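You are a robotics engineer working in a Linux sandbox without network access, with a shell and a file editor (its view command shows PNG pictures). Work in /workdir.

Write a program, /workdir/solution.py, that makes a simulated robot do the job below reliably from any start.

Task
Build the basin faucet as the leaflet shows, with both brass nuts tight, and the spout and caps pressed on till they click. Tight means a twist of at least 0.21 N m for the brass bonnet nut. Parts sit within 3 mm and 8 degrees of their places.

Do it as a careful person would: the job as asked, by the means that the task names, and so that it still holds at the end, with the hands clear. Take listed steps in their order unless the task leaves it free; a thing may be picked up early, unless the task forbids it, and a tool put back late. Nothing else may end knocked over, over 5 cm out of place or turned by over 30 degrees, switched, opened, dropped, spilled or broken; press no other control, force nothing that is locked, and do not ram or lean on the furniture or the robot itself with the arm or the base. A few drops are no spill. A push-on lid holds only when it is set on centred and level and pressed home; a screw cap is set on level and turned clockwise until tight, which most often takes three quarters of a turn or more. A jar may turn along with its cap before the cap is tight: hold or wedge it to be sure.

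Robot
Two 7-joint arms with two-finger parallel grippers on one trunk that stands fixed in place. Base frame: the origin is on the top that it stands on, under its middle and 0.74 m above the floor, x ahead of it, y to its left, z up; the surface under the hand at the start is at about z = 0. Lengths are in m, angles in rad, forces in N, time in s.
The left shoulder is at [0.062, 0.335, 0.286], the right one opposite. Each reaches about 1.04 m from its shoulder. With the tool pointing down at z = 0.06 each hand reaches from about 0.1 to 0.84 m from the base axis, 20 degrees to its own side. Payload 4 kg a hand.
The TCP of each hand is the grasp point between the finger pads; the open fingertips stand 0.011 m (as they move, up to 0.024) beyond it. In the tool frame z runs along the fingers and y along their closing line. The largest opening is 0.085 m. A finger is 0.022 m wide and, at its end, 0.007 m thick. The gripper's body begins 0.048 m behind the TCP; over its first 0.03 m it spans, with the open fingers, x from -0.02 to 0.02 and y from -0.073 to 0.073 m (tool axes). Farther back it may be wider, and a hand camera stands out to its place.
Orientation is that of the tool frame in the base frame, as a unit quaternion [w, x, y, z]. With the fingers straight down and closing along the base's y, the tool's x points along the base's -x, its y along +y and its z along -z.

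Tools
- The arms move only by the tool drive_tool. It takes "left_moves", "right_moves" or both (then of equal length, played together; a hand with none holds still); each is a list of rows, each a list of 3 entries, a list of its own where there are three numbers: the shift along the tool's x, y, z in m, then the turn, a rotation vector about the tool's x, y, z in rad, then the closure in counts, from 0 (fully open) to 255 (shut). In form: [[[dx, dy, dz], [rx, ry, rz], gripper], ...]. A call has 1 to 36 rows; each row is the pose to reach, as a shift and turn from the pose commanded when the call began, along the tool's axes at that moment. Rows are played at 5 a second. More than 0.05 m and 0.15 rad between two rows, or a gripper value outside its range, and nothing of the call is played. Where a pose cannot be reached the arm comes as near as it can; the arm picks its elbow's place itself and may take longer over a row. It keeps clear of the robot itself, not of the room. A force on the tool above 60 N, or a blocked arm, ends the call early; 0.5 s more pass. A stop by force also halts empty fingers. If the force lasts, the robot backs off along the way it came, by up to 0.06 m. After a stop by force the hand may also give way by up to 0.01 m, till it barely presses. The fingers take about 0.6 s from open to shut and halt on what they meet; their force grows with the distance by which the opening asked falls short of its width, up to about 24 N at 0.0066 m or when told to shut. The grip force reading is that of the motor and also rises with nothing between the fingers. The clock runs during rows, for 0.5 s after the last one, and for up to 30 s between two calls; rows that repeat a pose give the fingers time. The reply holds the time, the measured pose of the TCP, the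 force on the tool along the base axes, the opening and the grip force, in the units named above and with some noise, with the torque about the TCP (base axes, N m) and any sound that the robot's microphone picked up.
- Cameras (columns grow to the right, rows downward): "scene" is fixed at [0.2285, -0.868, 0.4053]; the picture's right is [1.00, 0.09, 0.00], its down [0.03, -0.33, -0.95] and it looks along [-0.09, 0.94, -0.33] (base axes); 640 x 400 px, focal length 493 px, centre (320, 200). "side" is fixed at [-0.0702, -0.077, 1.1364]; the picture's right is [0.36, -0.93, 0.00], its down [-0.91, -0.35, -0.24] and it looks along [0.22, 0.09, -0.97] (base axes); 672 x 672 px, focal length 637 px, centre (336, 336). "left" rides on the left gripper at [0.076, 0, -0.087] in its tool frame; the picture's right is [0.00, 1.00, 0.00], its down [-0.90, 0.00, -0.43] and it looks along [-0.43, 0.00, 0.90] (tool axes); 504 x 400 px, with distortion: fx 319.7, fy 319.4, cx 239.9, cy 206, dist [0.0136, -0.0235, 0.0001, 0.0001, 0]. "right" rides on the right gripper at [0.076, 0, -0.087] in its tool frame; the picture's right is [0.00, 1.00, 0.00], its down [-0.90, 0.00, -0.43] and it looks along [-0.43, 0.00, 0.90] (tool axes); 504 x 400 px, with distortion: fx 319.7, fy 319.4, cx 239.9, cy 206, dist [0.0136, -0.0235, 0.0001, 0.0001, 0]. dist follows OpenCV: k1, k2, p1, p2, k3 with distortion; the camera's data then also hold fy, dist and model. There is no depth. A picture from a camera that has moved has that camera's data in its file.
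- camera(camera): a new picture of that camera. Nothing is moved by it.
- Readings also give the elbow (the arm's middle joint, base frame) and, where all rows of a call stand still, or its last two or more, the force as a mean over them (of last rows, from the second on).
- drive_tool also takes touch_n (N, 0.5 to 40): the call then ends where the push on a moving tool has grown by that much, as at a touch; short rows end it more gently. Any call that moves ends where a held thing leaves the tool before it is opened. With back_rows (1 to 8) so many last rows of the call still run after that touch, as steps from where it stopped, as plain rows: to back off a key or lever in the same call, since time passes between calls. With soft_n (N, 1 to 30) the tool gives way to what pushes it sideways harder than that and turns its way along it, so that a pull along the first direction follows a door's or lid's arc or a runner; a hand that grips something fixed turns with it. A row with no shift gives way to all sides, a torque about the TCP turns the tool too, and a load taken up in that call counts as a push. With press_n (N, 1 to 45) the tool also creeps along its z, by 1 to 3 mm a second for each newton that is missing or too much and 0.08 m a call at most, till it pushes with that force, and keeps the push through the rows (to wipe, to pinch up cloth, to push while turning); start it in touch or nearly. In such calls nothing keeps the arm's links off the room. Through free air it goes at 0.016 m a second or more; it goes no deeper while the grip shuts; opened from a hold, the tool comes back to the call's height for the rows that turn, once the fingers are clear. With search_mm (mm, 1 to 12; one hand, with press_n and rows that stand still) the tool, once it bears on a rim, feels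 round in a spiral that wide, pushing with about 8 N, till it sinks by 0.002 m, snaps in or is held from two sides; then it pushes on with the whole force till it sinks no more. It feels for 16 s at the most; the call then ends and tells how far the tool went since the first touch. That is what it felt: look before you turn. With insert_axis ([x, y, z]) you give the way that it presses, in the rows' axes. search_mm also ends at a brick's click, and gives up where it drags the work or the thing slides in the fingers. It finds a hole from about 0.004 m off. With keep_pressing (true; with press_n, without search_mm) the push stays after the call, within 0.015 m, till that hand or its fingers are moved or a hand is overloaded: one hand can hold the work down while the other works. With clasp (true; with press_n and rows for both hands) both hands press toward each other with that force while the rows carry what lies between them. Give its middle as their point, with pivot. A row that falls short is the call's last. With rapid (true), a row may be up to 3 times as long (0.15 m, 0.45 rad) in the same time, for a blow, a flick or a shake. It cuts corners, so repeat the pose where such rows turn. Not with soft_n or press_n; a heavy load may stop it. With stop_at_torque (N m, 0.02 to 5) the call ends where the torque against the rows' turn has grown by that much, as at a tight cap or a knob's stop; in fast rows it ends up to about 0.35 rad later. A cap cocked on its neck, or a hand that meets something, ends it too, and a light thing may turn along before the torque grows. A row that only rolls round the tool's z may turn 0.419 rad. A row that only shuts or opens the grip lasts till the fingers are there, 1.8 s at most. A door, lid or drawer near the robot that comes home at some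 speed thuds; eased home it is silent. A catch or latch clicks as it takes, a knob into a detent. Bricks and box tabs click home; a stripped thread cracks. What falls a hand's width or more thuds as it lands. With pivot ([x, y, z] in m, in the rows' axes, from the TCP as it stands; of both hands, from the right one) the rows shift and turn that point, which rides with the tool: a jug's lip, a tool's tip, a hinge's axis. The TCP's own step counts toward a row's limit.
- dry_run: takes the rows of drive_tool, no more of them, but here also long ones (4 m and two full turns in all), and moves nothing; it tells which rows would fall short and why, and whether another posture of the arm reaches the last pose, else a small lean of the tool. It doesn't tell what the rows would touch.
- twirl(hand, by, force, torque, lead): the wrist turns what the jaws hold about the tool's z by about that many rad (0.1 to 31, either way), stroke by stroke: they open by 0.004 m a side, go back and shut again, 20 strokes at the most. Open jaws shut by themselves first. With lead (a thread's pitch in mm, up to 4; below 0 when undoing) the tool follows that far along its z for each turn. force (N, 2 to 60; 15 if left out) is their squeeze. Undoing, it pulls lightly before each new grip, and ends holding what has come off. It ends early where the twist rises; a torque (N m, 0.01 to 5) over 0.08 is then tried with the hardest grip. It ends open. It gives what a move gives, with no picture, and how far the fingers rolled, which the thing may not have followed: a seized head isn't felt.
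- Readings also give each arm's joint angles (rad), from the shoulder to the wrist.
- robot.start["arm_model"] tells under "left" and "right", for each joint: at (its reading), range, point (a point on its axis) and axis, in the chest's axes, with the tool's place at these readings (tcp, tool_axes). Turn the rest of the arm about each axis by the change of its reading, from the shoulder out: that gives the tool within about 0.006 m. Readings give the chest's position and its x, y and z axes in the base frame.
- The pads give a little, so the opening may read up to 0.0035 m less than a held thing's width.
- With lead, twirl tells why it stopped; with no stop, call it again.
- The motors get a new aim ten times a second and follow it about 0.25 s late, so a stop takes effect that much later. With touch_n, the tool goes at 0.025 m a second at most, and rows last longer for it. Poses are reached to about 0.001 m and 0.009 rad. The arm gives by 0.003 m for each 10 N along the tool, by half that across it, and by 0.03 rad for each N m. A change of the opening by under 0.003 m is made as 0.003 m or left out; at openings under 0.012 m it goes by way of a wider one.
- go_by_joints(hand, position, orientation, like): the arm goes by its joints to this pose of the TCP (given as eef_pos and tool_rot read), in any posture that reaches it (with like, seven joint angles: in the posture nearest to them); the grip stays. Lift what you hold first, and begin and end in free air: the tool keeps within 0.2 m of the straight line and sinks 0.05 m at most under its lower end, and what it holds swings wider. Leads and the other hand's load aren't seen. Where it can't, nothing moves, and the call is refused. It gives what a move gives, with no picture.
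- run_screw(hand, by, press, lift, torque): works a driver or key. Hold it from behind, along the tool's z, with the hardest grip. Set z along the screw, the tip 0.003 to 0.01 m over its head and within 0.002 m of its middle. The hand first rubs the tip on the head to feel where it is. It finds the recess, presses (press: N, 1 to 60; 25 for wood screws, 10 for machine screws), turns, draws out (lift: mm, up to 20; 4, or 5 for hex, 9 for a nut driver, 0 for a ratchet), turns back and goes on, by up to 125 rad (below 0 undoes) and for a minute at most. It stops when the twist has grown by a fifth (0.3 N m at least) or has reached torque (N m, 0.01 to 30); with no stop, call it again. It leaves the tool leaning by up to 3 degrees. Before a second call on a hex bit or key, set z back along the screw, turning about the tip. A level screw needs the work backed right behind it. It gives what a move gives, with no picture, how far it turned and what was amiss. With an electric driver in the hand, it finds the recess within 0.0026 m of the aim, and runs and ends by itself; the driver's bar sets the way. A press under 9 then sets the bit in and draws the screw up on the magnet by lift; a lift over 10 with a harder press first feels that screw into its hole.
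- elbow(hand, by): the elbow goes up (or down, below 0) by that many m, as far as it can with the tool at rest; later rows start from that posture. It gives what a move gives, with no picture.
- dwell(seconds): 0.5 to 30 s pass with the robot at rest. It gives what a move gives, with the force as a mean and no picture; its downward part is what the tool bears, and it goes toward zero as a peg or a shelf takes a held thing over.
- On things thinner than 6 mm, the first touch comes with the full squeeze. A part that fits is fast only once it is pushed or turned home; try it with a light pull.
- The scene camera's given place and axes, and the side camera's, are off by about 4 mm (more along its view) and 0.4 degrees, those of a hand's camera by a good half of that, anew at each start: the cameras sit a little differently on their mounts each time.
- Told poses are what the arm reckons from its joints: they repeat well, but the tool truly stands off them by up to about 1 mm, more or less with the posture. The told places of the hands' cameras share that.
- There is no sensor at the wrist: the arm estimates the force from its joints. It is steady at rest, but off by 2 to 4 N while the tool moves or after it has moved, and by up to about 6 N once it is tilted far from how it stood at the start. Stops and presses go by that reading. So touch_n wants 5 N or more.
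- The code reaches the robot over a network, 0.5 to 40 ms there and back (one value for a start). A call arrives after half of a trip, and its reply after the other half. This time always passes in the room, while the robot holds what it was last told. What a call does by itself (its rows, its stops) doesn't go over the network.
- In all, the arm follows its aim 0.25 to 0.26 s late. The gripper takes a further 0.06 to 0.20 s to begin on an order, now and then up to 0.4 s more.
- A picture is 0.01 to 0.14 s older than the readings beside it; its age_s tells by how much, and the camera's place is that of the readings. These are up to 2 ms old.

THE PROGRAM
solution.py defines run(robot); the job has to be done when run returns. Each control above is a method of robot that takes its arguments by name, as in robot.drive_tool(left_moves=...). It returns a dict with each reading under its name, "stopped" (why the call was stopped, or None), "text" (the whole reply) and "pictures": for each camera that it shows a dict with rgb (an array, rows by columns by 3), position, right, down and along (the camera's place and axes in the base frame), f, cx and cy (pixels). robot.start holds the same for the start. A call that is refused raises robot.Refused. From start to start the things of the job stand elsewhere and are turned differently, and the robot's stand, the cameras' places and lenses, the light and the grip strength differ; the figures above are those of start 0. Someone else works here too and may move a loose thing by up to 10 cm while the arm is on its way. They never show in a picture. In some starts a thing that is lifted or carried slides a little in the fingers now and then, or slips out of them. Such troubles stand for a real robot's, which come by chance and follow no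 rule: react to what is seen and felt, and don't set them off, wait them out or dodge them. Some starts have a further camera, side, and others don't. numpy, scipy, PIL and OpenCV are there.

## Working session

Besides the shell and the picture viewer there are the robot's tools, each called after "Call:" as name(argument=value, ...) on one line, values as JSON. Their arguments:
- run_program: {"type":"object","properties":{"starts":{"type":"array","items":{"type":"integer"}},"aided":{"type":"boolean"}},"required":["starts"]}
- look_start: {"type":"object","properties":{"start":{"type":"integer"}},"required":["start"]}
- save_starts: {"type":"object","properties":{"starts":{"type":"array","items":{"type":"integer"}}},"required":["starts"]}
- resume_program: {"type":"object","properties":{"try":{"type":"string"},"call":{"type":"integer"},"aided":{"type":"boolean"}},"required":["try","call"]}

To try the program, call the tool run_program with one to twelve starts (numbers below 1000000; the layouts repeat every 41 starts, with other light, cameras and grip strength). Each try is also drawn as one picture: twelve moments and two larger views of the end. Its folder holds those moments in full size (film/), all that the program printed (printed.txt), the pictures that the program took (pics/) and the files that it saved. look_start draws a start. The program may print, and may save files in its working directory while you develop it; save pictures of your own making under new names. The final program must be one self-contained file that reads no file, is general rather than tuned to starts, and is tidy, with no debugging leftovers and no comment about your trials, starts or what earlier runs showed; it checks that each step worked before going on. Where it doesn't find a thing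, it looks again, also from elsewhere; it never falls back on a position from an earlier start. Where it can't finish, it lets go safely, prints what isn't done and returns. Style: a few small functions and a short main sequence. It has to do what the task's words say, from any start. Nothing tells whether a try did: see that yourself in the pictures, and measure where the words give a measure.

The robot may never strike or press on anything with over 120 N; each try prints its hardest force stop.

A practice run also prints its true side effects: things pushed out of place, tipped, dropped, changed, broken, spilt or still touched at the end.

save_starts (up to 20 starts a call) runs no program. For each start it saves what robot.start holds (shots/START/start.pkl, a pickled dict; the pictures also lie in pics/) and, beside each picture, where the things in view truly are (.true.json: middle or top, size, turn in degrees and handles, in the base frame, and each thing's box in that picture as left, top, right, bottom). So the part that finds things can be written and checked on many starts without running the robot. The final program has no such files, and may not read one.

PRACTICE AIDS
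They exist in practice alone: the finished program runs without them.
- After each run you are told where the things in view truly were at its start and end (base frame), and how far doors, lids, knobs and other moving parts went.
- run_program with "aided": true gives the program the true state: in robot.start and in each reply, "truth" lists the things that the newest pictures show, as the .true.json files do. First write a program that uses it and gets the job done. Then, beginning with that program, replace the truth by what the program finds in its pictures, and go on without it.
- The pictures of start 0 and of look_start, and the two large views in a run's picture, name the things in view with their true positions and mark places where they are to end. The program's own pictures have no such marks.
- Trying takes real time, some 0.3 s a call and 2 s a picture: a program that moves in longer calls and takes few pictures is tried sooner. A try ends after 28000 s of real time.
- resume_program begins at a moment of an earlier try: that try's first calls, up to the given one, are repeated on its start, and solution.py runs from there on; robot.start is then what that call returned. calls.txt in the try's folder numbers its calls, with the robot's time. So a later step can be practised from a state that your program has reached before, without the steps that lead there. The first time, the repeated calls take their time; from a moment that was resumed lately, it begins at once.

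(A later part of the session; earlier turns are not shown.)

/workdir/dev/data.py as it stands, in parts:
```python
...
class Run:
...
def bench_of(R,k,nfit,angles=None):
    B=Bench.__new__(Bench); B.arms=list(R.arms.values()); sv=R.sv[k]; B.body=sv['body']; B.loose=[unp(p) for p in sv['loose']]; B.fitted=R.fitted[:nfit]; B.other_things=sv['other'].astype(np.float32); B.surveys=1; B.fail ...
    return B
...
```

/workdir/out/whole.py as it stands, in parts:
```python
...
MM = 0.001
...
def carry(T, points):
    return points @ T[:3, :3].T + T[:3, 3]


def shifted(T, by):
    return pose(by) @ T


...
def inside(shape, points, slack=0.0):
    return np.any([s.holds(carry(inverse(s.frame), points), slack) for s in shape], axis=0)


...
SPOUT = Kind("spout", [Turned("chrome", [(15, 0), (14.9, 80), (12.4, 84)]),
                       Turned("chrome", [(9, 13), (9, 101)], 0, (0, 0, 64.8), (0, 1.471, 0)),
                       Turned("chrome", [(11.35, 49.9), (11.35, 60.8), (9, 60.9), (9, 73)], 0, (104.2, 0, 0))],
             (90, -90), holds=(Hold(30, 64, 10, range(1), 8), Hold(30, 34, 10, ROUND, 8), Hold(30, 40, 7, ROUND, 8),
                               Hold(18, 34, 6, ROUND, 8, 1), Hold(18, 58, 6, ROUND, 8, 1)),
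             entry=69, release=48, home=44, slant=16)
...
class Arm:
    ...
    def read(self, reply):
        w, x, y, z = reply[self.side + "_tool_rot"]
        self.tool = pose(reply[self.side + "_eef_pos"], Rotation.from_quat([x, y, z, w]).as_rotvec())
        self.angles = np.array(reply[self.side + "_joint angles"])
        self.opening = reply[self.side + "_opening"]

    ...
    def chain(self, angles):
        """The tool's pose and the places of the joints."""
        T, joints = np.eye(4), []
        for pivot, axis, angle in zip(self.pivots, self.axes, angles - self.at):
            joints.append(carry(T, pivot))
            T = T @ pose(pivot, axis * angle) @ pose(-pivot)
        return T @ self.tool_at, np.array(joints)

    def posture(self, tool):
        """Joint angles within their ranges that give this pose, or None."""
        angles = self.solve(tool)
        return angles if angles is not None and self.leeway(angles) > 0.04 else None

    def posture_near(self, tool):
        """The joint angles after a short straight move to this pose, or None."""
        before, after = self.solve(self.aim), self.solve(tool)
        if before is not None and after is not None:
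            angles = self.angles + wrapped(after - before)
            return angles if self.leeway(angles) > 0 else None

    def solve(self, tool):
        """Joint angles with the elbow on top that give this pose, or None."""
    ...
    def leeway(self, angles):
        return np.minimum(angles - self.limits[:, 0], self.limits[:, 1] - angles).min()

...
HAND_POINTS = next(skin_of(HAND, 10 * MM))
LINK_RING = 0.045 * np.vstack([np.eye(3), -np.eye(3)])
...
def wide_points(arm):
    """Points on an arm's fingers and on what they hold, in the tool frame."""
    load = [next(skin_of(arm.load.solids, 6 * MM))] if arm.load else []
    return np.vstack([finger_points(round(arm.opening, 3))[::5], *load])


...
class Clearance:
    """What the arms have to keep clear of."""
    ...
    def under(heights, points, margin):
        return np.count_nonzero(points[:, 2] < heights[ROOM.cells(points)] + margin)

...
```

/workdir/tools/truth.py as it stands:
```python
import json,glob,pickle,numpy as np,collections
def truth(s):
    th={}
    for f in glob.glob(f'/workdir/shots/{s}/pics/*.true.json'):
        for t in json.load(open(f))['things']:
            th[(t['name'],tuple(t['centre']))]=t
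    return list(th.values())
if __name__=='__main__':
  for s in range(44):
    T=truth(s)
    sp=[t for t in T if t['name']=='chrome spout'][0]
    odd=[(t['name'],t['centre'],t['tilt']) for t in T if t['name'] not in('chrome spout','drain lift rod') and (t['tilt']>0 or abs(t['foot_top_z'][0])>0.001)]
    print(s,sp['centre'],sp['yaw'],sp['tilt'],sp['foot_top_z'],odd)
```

```bash
cd /workdir/dev; cat > y7.py <<'E'
from data import *
R=Run('025_start24'); B=bench_of(R,0,0)
last=[c[2] for c in R.D['calls'] if isinstance(c[2],dict) and 'right_eef_pos' in c[2]][-1]
for a in B.arms: a.read(last); a.aim=a.tool
B.loose=[p for p in B.loose if p.kind is not SPOUT]
arm=B.arms[1]; C=Clearance(B); print(arm.angles,arm.solve(arm.tool),arm.leeway(arm.angles),arm.limits.T)
def r(q):
    tl,j=arm.chain(q); P=carry(tl,HAND_POINTS); links=(np.linspace(j[3],j[5],9)[:,None]+LINK_RING).reshape(-1,3)
    return C.under(C.far,P,8*MM),C.under(C.far,links,8*MM),int(inside(C.columns,P).sum()),C.under(C.far,carry(tl,wide_points(arm)),8*MM),C.under(C.near,links,0)
print(r(arm.angles),arm.chain(arm.angles)[1][3:6])
for lift in (0,.06,.15):
    s=arm.posture_near(shifted(arm.aim,lift*Z)) if lift else arm.angles
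    print(lift,s is not None and [r(q) for q in np.linspace(s,arm.posture(arm.rest),12)])
E
python y7.py
```

```text
[ 1.742  0.979  0.288  1.698  0.279  1.339 -2.704] [ 1.558  0.965 -0.     1.691  0.444  1.409 -2.897] 0.35033000000000003 [[-3.054 -2.199 -3.054  0.035 -3.054 -2.042 -3.054]
 [ 3.054  2.199  3.054  2.531  3.054  2.042  3.054]]
(np.int64(0), np.int64(5), 0, np.int64(0), np.int64(0)) [[0.006 0.016 0.519]
 [0.043 0.113 0.338]
 [0.064 0.163 0.247]]
0 [(np.int64(0), np.int64(5), 0, np.int64(0), np.int64(0)), (np.int64(0), np.int64(1), 0, np.int64(0), np.int64(0)), (np.int64(0), np.int64(0), 0, np.int64(0), np.int64(0)), (np.int64(0), np.int64(0), 0, np.int64(0), np.int64(0)), (np.int64(0), np.int64(0), 0, np.int64(0), np.int64(0)), (np.int64(0), np.int64(0), 0, np.int64(0), np.int64(0)), (np.int64(0), np.int64(0), 0, np.int64(0), np.int64(0)), (np.int64(0), np.int64(0), 0, np.int64(0), np.int64(0)), (np.int64(0), np.int64(0), 0, np.int64(0), np.int64(0)), (np.int64(0), np.int64(0), 0, np.int64(0), np.int64(0)), (np.int64(0), np.int64(0), 0, np.int64(0), np.int64(0)), (np.int64(0), np.int64(0), 0, np.int64(0), np.int64(0))]
0.06 [(np.int64(0), np.int64(4), 0, np.int64(0), np.int64(2)), (np.int64(0), np.int64(0), 0, np.int64(0), np.int64(0)), (np.int64(0), np.int64(0), 0, np.int64(0), np.int64(0)), (np.int64(0), np.int64(0), 0, np.int64(0), np.int64(0)), (np.int64(0), np.int64(0), 0, np.int64(0), np.int64(0)), (np.int64(0), np.int64(0), 0, np.int64(0), np.int64(0)), (np.int64(0), np.int64(0), 0, np.int64(0), np.int64(0)), (np.int64(0), np.int64(0), 0, np.int64(0), np.int64(0)), (np.int64(0), np.int64(0), 0, np.int64(0), np.int64(0)), (np.int64(0), np.int64(0), 0, np.int64(0), np.int64(0)), (np.int64(0), np.int64(0), 0, np.int64(0), np.int64(0)), (np.int64(0), np.int64(0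), 0, np.int64(0), np.int64(0))]
0.15 [(np.int64(0), np.int64(3), 0, np.int64(0), np.int64(2)), (np.int64(0), np.int64(0), 0, np.int64(0), np.int64(0)), (np.int64(0), np.int64(0), 0, np.int64(0), np.int64(0)), (np.int64(0), np.int64(0), 0, np.int64(0), np.int64(0)), (np.int64(0), np.int64(0), 0, np.int64(0), np.int64(0)), (np.int64(0), np.int64(0), 0, np.int64(0), np.int64(0)), (np.int64(0), np.int64(0), 0, np.int64(0), np.int64(0)), (np.int64(0), np.int64(0), 0, np.int64(0), np.int64(0)), (np.int64(0), np.int64(0), 0, np.int64(0), np.int64(0)), (np.int64(0), np.int64(0), 0, np.int64(0), np.int64(0)), (np.int64(0), np.int64(0), 0, np.int64(0), np.int64(0)), (np.int64(0), np.int64(0), 0, np.int64(0), np.int64(0))]
```

```bash
cd /workdir; wc -l src/*.py; cat tools/build.sh; cat src/a_geometry.py src/b_things.py
```

```text
  207 src/a_geometry.py
  152 src/b_things.py
  155 src/c_arm.py
  225 src/d_vision.py
  161 src/e_finding.py
  249 src/f_planning.py
  111 src/g_bench.py
  341 src/h_job.py
 1601 total
#!/bin/bash
# build.sh [dev]
cd /workdir; cat src/*.py > solution.py
[ "$1" = dev ] && cat dev/logwrap.py >> solution.py
python -c "import ast;ast.parse(open('solution.py').read())" && wc -l solution.py
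"""Builds the basin faucet as its leaflet shows.

The hand cameras find the faucet body and its parts by matching solid models to edges and
colours. Each part is looked at before the grasp, in the fingers, and in its place.
"""
import contextlib
import copy
import functools
import itertools
from dataclasses import dataclass, replace

import cv2
import numpy as np
from scipy.optimize import linear_sum_assignment
from scipy.spatial.distance import cdist
from scipy.spatial.transform import Rotation

MM = 0.001
X, Y, Z = np.eye(3)


class Trouble(Exception):
    """A step did not work."""


class Slipped(Trouble):
    """A part has left the fingers."""


# ---------------------------------------------------------------- poses (4 x 4 matrices)

def pose(place=(0, 0, 0), turn=(0, 0, 0)):
    T = np.eye(4)
    T[:3, :3] = cv2.Rodrigues(np.asarray(turn, float))[0]
    T[:3, 3] = place
    return T


def poses(places, turns):
    T = np.tile(np.eye(4), (len(places), 1, 1))
    T[:, :3, :3], T[:, :3, 3] = Rotation.from_rotvec(turns).as_matrix(), places
    return T


def pose_of_axes(place, *axes):
    T = pose(place)
    T[:3, :3] = Rotation.from_matrix(np.column_stack(axes)).as_matrix()
    return T


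def inverse(T):
    return np.linalg.inv(T)


def carry(T, points):
    return points @ T[:3, :3].T + T[:3, 3]


def shifted(T, by):
    return pose(by) @ T


def nudged(T, change, about=None):
    """T shifted by change[:3] and turned by change[3:] about a point or its own origin, in outer axes."""
    about = T[:3, 3] if about is None else about
    return pose(about + change[:3], change[3:]) @ shifted(T, -about)


def turn_of(T):
    return Rotation.from_matrix(T[:3, :3]).as_rotvec()


def unit(v):
    return v / np.maximum(np.linalg.norm(v, axis=-1, keepdims=True), 1e-12)


def bearing(v):
    return np.arctan2(v[1], v[0])


def angle_between(a, b):
    return np.arccos(np.clip(unit(a) @ unit(b), -1, 1))


def tilt_of(T):
    """Degrees between the z axis of a pose and the upright."""
    return np.degrees(angle_between(T[:3, 2], Z))


def wrapped(angle, period=2 * np.pi):
    return (angle + period / 2) % period - period / 2


def apart(a, b):
    """Level distance between two poses."""
    return np.linalg.norm(a[:2, 3] - b[:2, 3])


def alike(a, b, distance, angle):
    return np.linalg.norm((a - b)[:3, 3]) < distance and np.linalg.norm(turn_of(inverse(a) @ b)) < angle


# ---------------------------------------------------------------- solid models (given in mm)

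def line_points(a, b, step):
    n = int(np.clip(np.linalg.norm(b - a) / step, 1, 40))
    return a + (b - a) * ((np.arange(n) + 0.5) / n)[:, None], np.tile(unit(b - a), (n, 1))


def ring_points(radius, height, step):
    a = np.linspace(0, 2 * np.pi, int(np.clip(2 * np.pi * radius / step, 8, 64)), endpoint=False)
    return (np.column_stack([radius * np.cos(a), radius * np.sin(a), np.full_like(a, height)]),
            np.column_stack([-np.sin(a), np.cos(a), 0 * a]))


class Turned:
    """A solid of revolution with (radius, height) corners from its foot up, and a bore with a radius or corners."""

    def __init__(self, paint, corners, bore=0.0, place=(0, 0, 0), turn=(0, 0, 0)):
        self.paint, self.corners = paint, np.array(corners) * MM
        self.bore = np.array(bore if np.ndim(bore) else [(bore, corners[0][1]), (bore, corners[-1][1])]) * MM
        self.frame = pose(np.array(place) * MM, turn)

    def holds(self, p, slack):
        r, z, (radii, heights) = np.hypot(p[..., 0], p[..., 1]), p[..., 2], self.corners.T
        bore = np.interp(z, *self.bore.T[::-1])
        return ((z > heights[0] - slack) & (z < heights[-1] + slack)
                & (r < np.interp(z, heights, radii) + slack) & (r >= bore - slack * (bore > 0)))

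    def edges(self, eye, step):
        lines = [ring_points(r, z, step) for r, z in (*self.corners, *self.bore) if r]
        for (r0, z0), (r1, z1) in zip(self.corners, self.corners[1:]):
            grazing = (r0 + (eye[2] - z0) * (r1 - r0) / (z1 - z0)) / (np.hypot(*eye[:2]) + 1e-9)
            if abs(grazing) < 1 and z1 - z0 > step:
                for a in bearing(eye) + np.array([-1, 1]) * np.arccos(grazing):
                    out = np.array([np.cos(a), np.sin(a), 0])
                    lines.append(line_points(r0 * out + z0 * Z, r1 * out + z1 * Z, step))
        return lines

    def skin(self, step):
        path = np.vstack([self.bore[0], self.corners, self.bore[-1]])
        for a, b in zip(path, path[1:]):
            for (r, z), (dr, dz) in zip(*line_points(a, b, step)):
                points, ways = ring_points(r, z, step)
                yield points, np.cross(ways, Z) * dz - Z * dr


class Block:
    """A box of the given length and width, between two heights."""

    def __init__(self, paint, length, width, foot, top, place=(0, 0)):
        self.paint = paint
        self.half = np.array([length, width, top - foot]) * MM / 2
        self.frame = pose(np.array([*place, (foot + top) / 2]) * MM)
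        self.vertices = np.array(list(itertools.product((-1, 1), repeat=3))) * self.half

    def holds(self, p, slack):
        return (np.abs(p) < self.half + slack).all(axis=-1)

    def edges(self, eye, step):
        return [line_points(a, b, step) for a, b in itertools.combinations(self.vertices, 2) if (a != b).sum() == 1]

    def skin(self, step):
        grids = [line_points(np.array([-h]), np.array([h]), step)[0][:, 0] for h in self.half]
        for k, sign in itertools.product(range(3), (-1, 1)):
            face = np.meshgrid(*grids[:k], sign * self.half[k], *grids[k + 1:])
            yield np.stack(face, axis=-1).reshape(-1, 3), np.tile(sign * np.eye(3)[k], (face[0].size, 1))


def placed(shape, T):
    solids = [copy.copy(s) for s in shape]
    for s in solids:
        s.frame = T @ s.frame
    return solids


def inside(shape, points, slack=0.0):
    return np.any([s.holds(carry(inverse(s.frame), points), slack) for s in shape], axis=0)


def in_sight(shape, points, eye):
    along = np.geomspace(0.7 * MM, 0.12, 26)[:, None, None]
    return ~inside(shape, points + along * unit(eye - points), -0.15 * MM).any(axis=0)


def edges_of(shape, eye, step):
    """Points on the edges of a shape as seen from eye, and the edges' directions there."""
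    lines = [(carry(s.frame, points), ways @ s.frame[:3, :3].T)
             for s in shape for points, ways in s.edges(carry(inverse(s.frame), eye), step)]
    return map(np.vstack, zip(*lines))


def hull_of(shape):
    """Points on the edges of a shape, which span it."""
    return next(edges_of(shape, 9 * Z, 2 * MM))


def middle_of(shape):
    points = hull_of(shape)
    return (points.min(axis=0) + points.max(axis=0)) / 2


def skin_of(shape, step):
    """Points all over a shape, with their normals and paints."""
    patches = [(carry(s.frame, points), normals @ s.frame[:3, :3].T, [s.paint] * len(points))
               for s in shape for points, normals in s.skin(step)]
    return map(np.concatenate, zip(*patches))


# ---------------------------------------------------------------- the things (in mm)

HOT, COLD, POST, TUBE = (0, -80), (0, 80), (0, 0), (-40, 0)  # on the body, whose x points to the front
DOTS = [Turned(paint, [(6.95, 30.5), (6.95, 30.6)], 0, (-37, y, 0)) for paint, y in (("red", -80), ("blue", 80))]
VALVES = [Turned("brass", [(12.7, 30), (12.7, 56.5)], 10.5, (*spot, 0)) for spot in (HOT, COLD)]
BODY = [Block("black", 106.5, 259.2, 0, 17.55, (-8.5, 0)), Block("chrome", 80.4, 222.1, 17.55, 29.15, (-9.45, 0)),
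        *(Block("chrome", 22.55, 21.7, 0, 2.9, (-7.8, y)) for y in (-140.5, 140.5)),
        Turned("brass", [(8.3, 30), (8.3, 67.9)]), Turned("chrome", [(6, 30), (6, 52)], 4.4, (*TUBE, 0)),
        *VALVES, *DOTS]
SIDEWAYS = [(0, np.pi / 2, 0), (0, -np.pi / 2, 0), (np.pi / 2, 0, 0), (-np.pi / 2, 0, 0)]
ROUND, SQUARE, DIAGONAL = range(0, 360, 15), range(0, 360, 90), range(45, 360, 90)


@dataclass(frozen=True)
class Hold:
    """How the pads pinch a part about a point on the axis of one of its solids."""
    width: float
    height: float  # of that point along the axis
    depth: float  # of the fingertips past that point
    spins: range = ROUND  # degrees about the axis
    squeeze: float = 4.5  # by which the fingers are told to shut past the width
    solid: int = 0
    spare: float = 11  # by which they are opened past it

    def pinch(self, kind, T):
        """The pose of the pinched point, with z along the axis, on a part at T."""
        return T @ kind.shape[self.solid].frame @ pose(self.height * MM * Z)

    @property
    def wide_open(self):
        return (self.width + self.spare) * MM


@dataclass(eq=False)
class Kind:
    """A kind of thing: how it looks and rests, how it is held, and how it goes onto the body."""
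    name: str
    shape: list
    tilts: tuple = (0,)  # degrees at which it can rest, first as it is laid out
    yaws: range = range(1)  # degrees at which it looks different when it stands
    holds: tuple = ()  # the first is for fitting it, and the last is the least sure
    entry: float = 0  # height of its foot where it begins to go in,
    release: float = 0  # where it is let go,
    home: float = 0  # and where it ends
    short: float = 6  # by which it may seem to stop short of where it is let go
    slant: int = 24  # most degrees between its axis and the fingers as it goes in


def cartridge(paint):
    shape = [Turned(paint, [(9.6, 0), (9.6, 18)]), Turned("brass", [(12.3, 18), (12.3, 21.5)]),
             Turned(paint, [(7.8, 21.5), (7.8, 32)]), Block("brass", 7.9, 7.9, 32, 54),
             Turned("brass", [(2.9, 54), (2.9, 62)])]
    return Kind(paint + " cartridge", shape, (0, 103), holds=(Hold(7.9, 44, 8, SQUARE, 8), Hold(19.2, 3, 6)),
                entry=56, release=38, home=38, short=2, slant=8)


def cap(paint):
    shape = [Turned("chrome", [(10.45, 0), (10.45, 9.8)]), Turned(paint, [(10.45, 9.8), (8.6, 13)])]
    return Kind(paint + " cap", shape, (0, 90, 180), holds=(Hold(20.9, 9, 7),), entry=100, release=92, home=92)


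CARTRIDGES, CAPS = [cartridge("red"), cartridge("blue")], [cap("red"), cap("blue")]
SEAT = Kind("seat", [Turned("black", [(9.5, 0), (9.5, 8)], 3.7)], (0, 90),
            holds=(Hold(19, 8, 4.2),), entry=56.9, release=53.4, home=30, short=0.85, slant=0)
NUT = Kind("nut", [Turned("brass", [(16.45, 0), (16.45, 16.4), (15, 18)], 8.4)], (0, 90, 180),
           holds=(Hold(32.9, 13, 10),), entry=100, release=50, home=46, short=2)
COVER = Kind("cover", [Turned("chrome", [(22.8, 0), (22.8, 9.1), (20.9, 12.3), (20.9, 33.3), (13.85, 42)], 8.75)],
             (0, 94.5, 180), holds=(Hold(41.8, 29, 14), Hold(45.6, 5, 10)), entry=100, release=30, home=30)
BUSHING = Kind("bushing", [Turned("white", [(13, 0), (13, 10)], 9)], (0, 90),
               holds=(Hold(26, 7, 5),), entry=69, release=30, home=30)
COLLAR = Kind("collar", [Turned("chrome", [(22, 0), (22, 9), (16.1, 14)], 9.1)], (0, 180),
              holds=(Hold(44, 7, 5),), entry=69, release=30, home=30, short=3)
SPOUT = Kind("spout", [Turned("chrome", [(15, 0), (14.9, 80), (12.4, 84)]),
                       Turned("chrome", [(9, 13), (9, 101)], 0, (0, 0, 64.8), (0, 1.471, 0)),
                       Turned("chrome", [(11.35, 49.9), (11.35, 60.8), (9, 60.9), (9, 73)], 0, (104.2, 0, 0))],
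             (90, -90), holds=(Hold(30, 64, 10, range(1), 8), Hold(30, 34, 10, ROUND, 8), Hold(30, 40, 7, ROUND, 8),
                               Hold(18, 34, 6, ROUND, 8, 1), Hold(18, 58, 6, ROUND, 8, 1)),
             entry=69, release=48, home=44, slant=16)
HANDLE = Kind("handle", [Turned("chrome", [(9.9, 0), (9.9, 20)], 5),
                         *(Turned(paint, corners, 0, (0, 0, 12), turn) for turn in SIDEWAYS for paint, corners in (
                             ("chrome", [(3.1, 9.9), (3.1, 20)]),
                             ("white", [(3.6, 20), (5.2, 22), (5.2, 27.5), (3.6, 29.5)])))],
              (0, 180), ROUND[:6], (Hold(30.5, 12, 9, DIAGONAL), Hold(59, 14, 8, SQUARE)),
              entry=100, release=72, home=72, slant=16)
KNOB = Kind("knob", [Turned("chrome", [(4, 96.4), (7.05, 99.6), (7.05, 110.7), (4.85, 113)])])
ROD = Kind("rod", [Turned("chrome", [(2.45, 0), (2.45, 96.4)]), *KNOB.shape], (87.5,),
           holds=(Hold(14.1, 105, 8, ROUND, 8, spare=21), Hold(4.9, 70, 4, ROUND, 8)),
           entry=52.5, release=30, home=30, slant=48)
RACK = Kind("rack", [Block("brass", 181, 44, 0, 16, (60, 0)), Turned("brass", [(7.5, 16), (7.5, 29.5)]),
                     *(Turned("black", [(10.5, 16), (10.5, 16.3)], 0, (x, 0, 0)) for x in (60, 120))],
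            yaws=range(0, 360, 10))
STAND = Kind("stand", [Block("brass", 140, 51, 0, 8.7), Block("brass", 16, 16, 8.7, 71, (-21, 0)),
                       Turned("brass", [(7.2, 8.7), (7.2, 30.6)], 0, (48, 0, 0))], yaws=ROUND)
IN_RACK = pose(5 * MM * Z)  # where the rod stands
STEPS = [*((kind, valve) for kinds in ([SEAT] * 2, CARTRIDGES, [NUT] * 2, [COVER] * 2)
           for kind, valve in zip(kinds, (HOT, COLD))),
         (BUSHING, POST), (COLLAR, POST), (SPOUT, POST), (HANDLE, HOT), (HANDLE, COLD),
         *zip(CAPS, (HOT, COLD)), (ROD, TUBE)]


@dataclass(eq=False)
class Part:
    kind: Kind
    pose: np.ndarray
    mark: float = 0  # how well it fits the pictures
    fast: bool = True  # False while it still has to be screwed tight, pressed home or stood upright

    @property
    def solids(self):
        return placed(self.kind.shape, self.pose)


def grounded(kind, T):
    """T raised or lowered till the thing touches the table."""
    return shifted(T, -hull_of(placed(kind.shape, T))[:, 2].min() * Z)


def settled(kind, T):
    """The pose in which a thing comes to rest that is let go at T."""
    tipping = min(np.abs(kind.tilts) - tilt_of(T), key=abs)
    turn = np.radians(tipping) * unit(np.cross(Z, T[:3, 2]))
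    return grounded(kind, nudged(T, np.array([0, 0, 0, *turn]), middle_of(placed(kind.shape, T))))


POLE = [Turned("", [(50, 0), (50, 150)]), Turned("", [(25, 150), (25, 1200)], 0, (-20, -10, 0))]
FULL_OPENING = 0.0852
HAND = [Block("", 42, 90, -80, -48), Turned("", [(46, -290), (46, -80)]), Block("", 40, 40, -107, -67, (76, 0)),
        Block("", 50, 100, -165, -115, (55, 0)), Block("", 25, 40, -105, -70, (-58, 0))]


def fingertip(opening):
    """How far the fingertips stand beyond the TCP."""
    return np.interp(opening / MM, [11.2, 25.2, 45.2, 65.2, 85.2], [24.45, 24.05, 21.95, 17.8, 11]) * MM


def fingers(opening):
    w, tip = opening / MM / 2, fingertip(opening) / MM
    return [Block("", length, outer - inner, foot, top, (0, side * (inner + outer) / 2))
            for side in (-1, 1) for length, inner, outer, foot, top in (
                (22, w, w + 7, tip - 37.5, tip), (15, w + 7, w + 10, tip - 45, tip - 8),
                (15, w + 10, w + 14, tip - 45, tip - 24), (27, w + 2, w + 28, tip - 70, tip - 43),
                (27, w + 10, 58 + w / 2.8, -66, tip - 58))]


def pad_marks(opening):
    """The light face and the far edge of each pad, which a hand's camera always sees."""
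    w, tip = opening / MM / 2, fingertip(opening) / MM
    return [mark for side in (-1, 1) for mark in (
        Block("chrome", 0.01, 5.06, tip - 37.9, tip - 4.1, (10.95, side * (w + 4.02))),
        Block("black", 0.01, 0.01, tip - 34, tip - 6, (-11, side * w)))]
```

```bash
cd /workdir; cat src/c_arm.py
```

```text
# ---------------------------------------------------------------- arms

class Arm:
    """One arm with its gripper and its camera."""

    def __init__(self, robot, side):
        self.robot, self.side, self.closure, self.clicked, self.stopped = robot, side, 0, False, ""
        self.load = None  # the part in the fingers, with its pose in the tool frame
        self.up = -Z  # the way up along the pads, in the tool frame, when the load was last measured
        self.hold = None  # how the fingers go for a part, till they let go
        start, model = robot.start, robot.start["arm_model"][side]
        chest = pose_of_axes(start["chest position"], *start["chest axes"])
        self.at, self.limits = np.array(model["at"]), np.array(model["range"])
        self.pivots = carry(chest, np.array(model["point"]))
        self.axes = unit(np.array(model["axis"])) @ chest[:3, :3].T
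        self.tool_at = chest @ pose_of_axes(model["tcp"], *model["tool_axes"])
        self.upright, joints = self.chain(np.zeros(7))
        self.shoulder = np.array([*joints[0, :2], joints[1, 2]])
        self.lengths = np.diff([*joints[1::2, 2], self.upright[2, 3]])
        self.signs = np.array([np.sign((turn_of(self.chain(step)[0] @ inverse(self.upright))).sum())
                               for step in 0.1 * np.eye(7)])
        self.mirror = np.array([1, np.sign(self.shoulder[1]), 1])
        self.rest = self.chain(np.array([-0.15 * self.mirror[1], -0.1, 0, 0.7, 0, 1.1, 0]) * self.signs)[0]
        self.foot = [Turned("", [(50, 0), (50, 350)], 0, self.shoulder * (1, 1, 0) / MM)]
        self.column = [Turned("", [(50, -120), (100, -70), (100, 500)], 0, self.shoulder / MM)]  # for hands to shun
        self.read(start)
        self.aim = self.tool  # the pose last commanded
        self.mount = inverse(self.tool) @ camera_pose(start["pictures"][side])
        self.table_tint = np.array([-0.14, -0.19, 4.9], np.float32)

    def read(self, reply):
        w, x, y, z = reply[self.side + "_tool_rot"]
        self.tool = pose(reply[self.side + "_eef_pos"], Rotation.from_quat([x, y, z, w]).as_rotvec())
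        self.angles = np.array(reply[self.side + "_joint angles"])
        self.opening = reply[self.side + "_opening"]

    def call(self, control, aim, **arguments):
        """Calls a control that is to take the hand to aim; tells whether something stopped it."""
        reply = control(**arguments)
        self.read(reply)
        self.stopped = stopped = reply["stopped"] or ""
        self.aim = aim if alike(self.tool, aim, 1.3 * MM, 0.02) and not stopped else self.tool
        self.clicked |= "heard: snap" in reply["text"]
        if self.load and self.opening / MM < max(self.hold.width - self.hold.squeeze, 1.5) + 1:
            self.lose_load()
        return stopped and "left the tool" not in stopped

    def lose_load(self):
        load, self.load = self.load, None
        raise Slipped(f"the fingers don't hold the {load.kind.name}")

    def expect(self, tool, distance=3.5 * MM):
        if not alike(self.tool, tool, distance, 0.05):
            raise Trouble(f"the {self.side} hand stopped short")

    def chain(self, angles):
        """The tool's pose and the places of the joints."""
        T, joints = np.eye(4), []
        for pivot, axis, angle in zip(self.pivots, self.axes, angles - self.at):
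            joints.append(carry(T, pivot))
            T = T @ pose(pivot, axis * angle) @ pose(-pivot)
        return T @ self.tool_at, np.array(joints)

    def posture(self, tool):
        """Joint angles within their ranges that give this pose, or None."""
        angles = self.solve(tool)
        return angles if angles is not None and self.leeway(angles) > 0.04 else None

    def posture_near(self, tool):
        """The joint angles after a short straight move to this pose, or None."""
        before, after = self.solve(self.aim), self.solve(tool)
        if before is not None and after is not None:
            angles = self.angles + wrapped(after - before)
            return angles if self.leeway(angles) > 0 else None

    def solve(self, tool):
        """Joint angles with the elbow on top that give this pose, or None."""
        upper, lower, hand = self.lengths
        wrist = tool[:3, 3] - hand * tool[:3, 2] - self.shoulder
        aside = self.upright[1, 3] - self.shoulder[1]
        out = np.sqrt(max(wrist[:2] @ wrist[:2] - aside ** 2, 1e-6))
        cosine = (out ** 2 + wrist[2] ** 2 - upper ** 2 - lower ** 2) / (2 * upper * lower)
        if abs(cosine) > 0.98:
            return None
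        heading, bend = bearing(wrist) - np.arctan2(aside, out), np.arccos(cosine)
        lean = np.arctan2(out, wrist[2]) - np.arctan2(lower * np.sin(bend), upper + lower * np.cos(bend))
        R = (inverse(pose(turn=heading * Z) @ pose(turn=(lean + bend) * Y)) @ tool)[:3, :3] @ self.upright[:3, :3].T
        roll, pitch, spin = bearing(R[:, 2]), np.arccos(np.clip(R[2, 2], -1, 1)), np.arctan2(R[2, 1], -R[2, 0])
        if abs(roll) > 2:
            roll, pitch, spin = roll + np.pi, -pitch, spin + np.pi
        return wrapped(np.array([heading, lean, 0, bend, roll, pitch, spin])) * self.signs

    def leeway(self, angles):
        return np.minimum(angles - self.limits[:, 0], self.limits[:, 1] - angles).min()

    def swing(self, tool, angles):
        """Goes to a pose by the joints, in halves where that way is much bowed, and straight where it is refused."""
        half = (self.angles + angles) / 2
        halfway = self.chain(half)[0]
        if np.linalg.norm((halfway - (self.tool + tool) / 2)[:3, 3]) < 0.14:
            x, y, z, w = Rotation.from_matrix(tool[:3, :3]).as_quat()
            with contextlib.suppress(self.robot.Refused):
                self.call(self.robot.go_by_joints, tool, hand=self.side, position=tool[:3, 3].tolist(),
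                          orientation=[w, x, y, z], like=angles.tolist())
                return self.expect(tool, 12 * MM)
        if abs(angles - half).max() < 0.15:
            return self.reach(tool)
        self.swing(halfway, half)
        self.swing(tool, angles)

    def move(self, tool, step=0.03, rows=1, **options):
        """Goes straight toward a pose, by so many m a row."""
        change = inverse(self.aim) @ tool
        shift, turn = change[:3, 3], turn_of(change)
        count = min(int(max(np.linalg.norm(shift) / step, np.linalg.norm(turn) / 0.12)) + rows, 36)
        moves = [[(shift * k).tolist(), (turn * k).tolist(), self.closure] for k in np.arange(1, count + 1) / count]
        return self.call(self.robot.drive_tool, tool, **{self.side + "_moves": moves}, **options)

    def stay(self, rows, **options):
        return self.move(self.aim, rows=rows, **options)

    def reach(self, tool, **options):
        """Goes straight to a pose, and makes sure that it got there."""
        for _ in range(2):
            if alike(self.aim, tool, 0.05 * MM, 0.001) or self.move(tool, **options):
                break
        self.expect(tool)

    def centre_load(self, goal):
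        """Creeps till the held part stands right over the goal."""
        for _ in range(5):
            if apart(self.tool @ self.load.pose, goal) > 0.2 * MM:
                self.move(shifted(self.aim, (goal - self.tool @ self.load.pose)[:3, 3] * (0.8, 0.8, 0)), rows=2)

    def pushing(self, force):
        """The options of a move that pushes straight down."""
        return {"press_n": force, "insert_axis": (-self.tool[2, :3]).tolist()}

    def set_fingers(self, opening):
        closure, self.closure = self.closure, int(np.clip(round((FULL_OPENING - opening) * 3000), 0, 255))
        if closure != self.closure:
            self.stay(1)
            self.stay(2)

    def look(self):
        self.call(self.robot.dwell, self.aim, seconds=0.5)
        return View(self.robot.camera(camera=self.side)["pictures"][self.side], self.tool, self)

    def aimed(self, eye, target, right):
        """The pose of the tool in which its camera looks from eye at target."""
        along = unit(np.subtract(target, eye))
        down = unit(np.cross(along, right))
        return pose_of_axes(eye, np.cross(down, along), down, along) @ inverse(self.mount)
```

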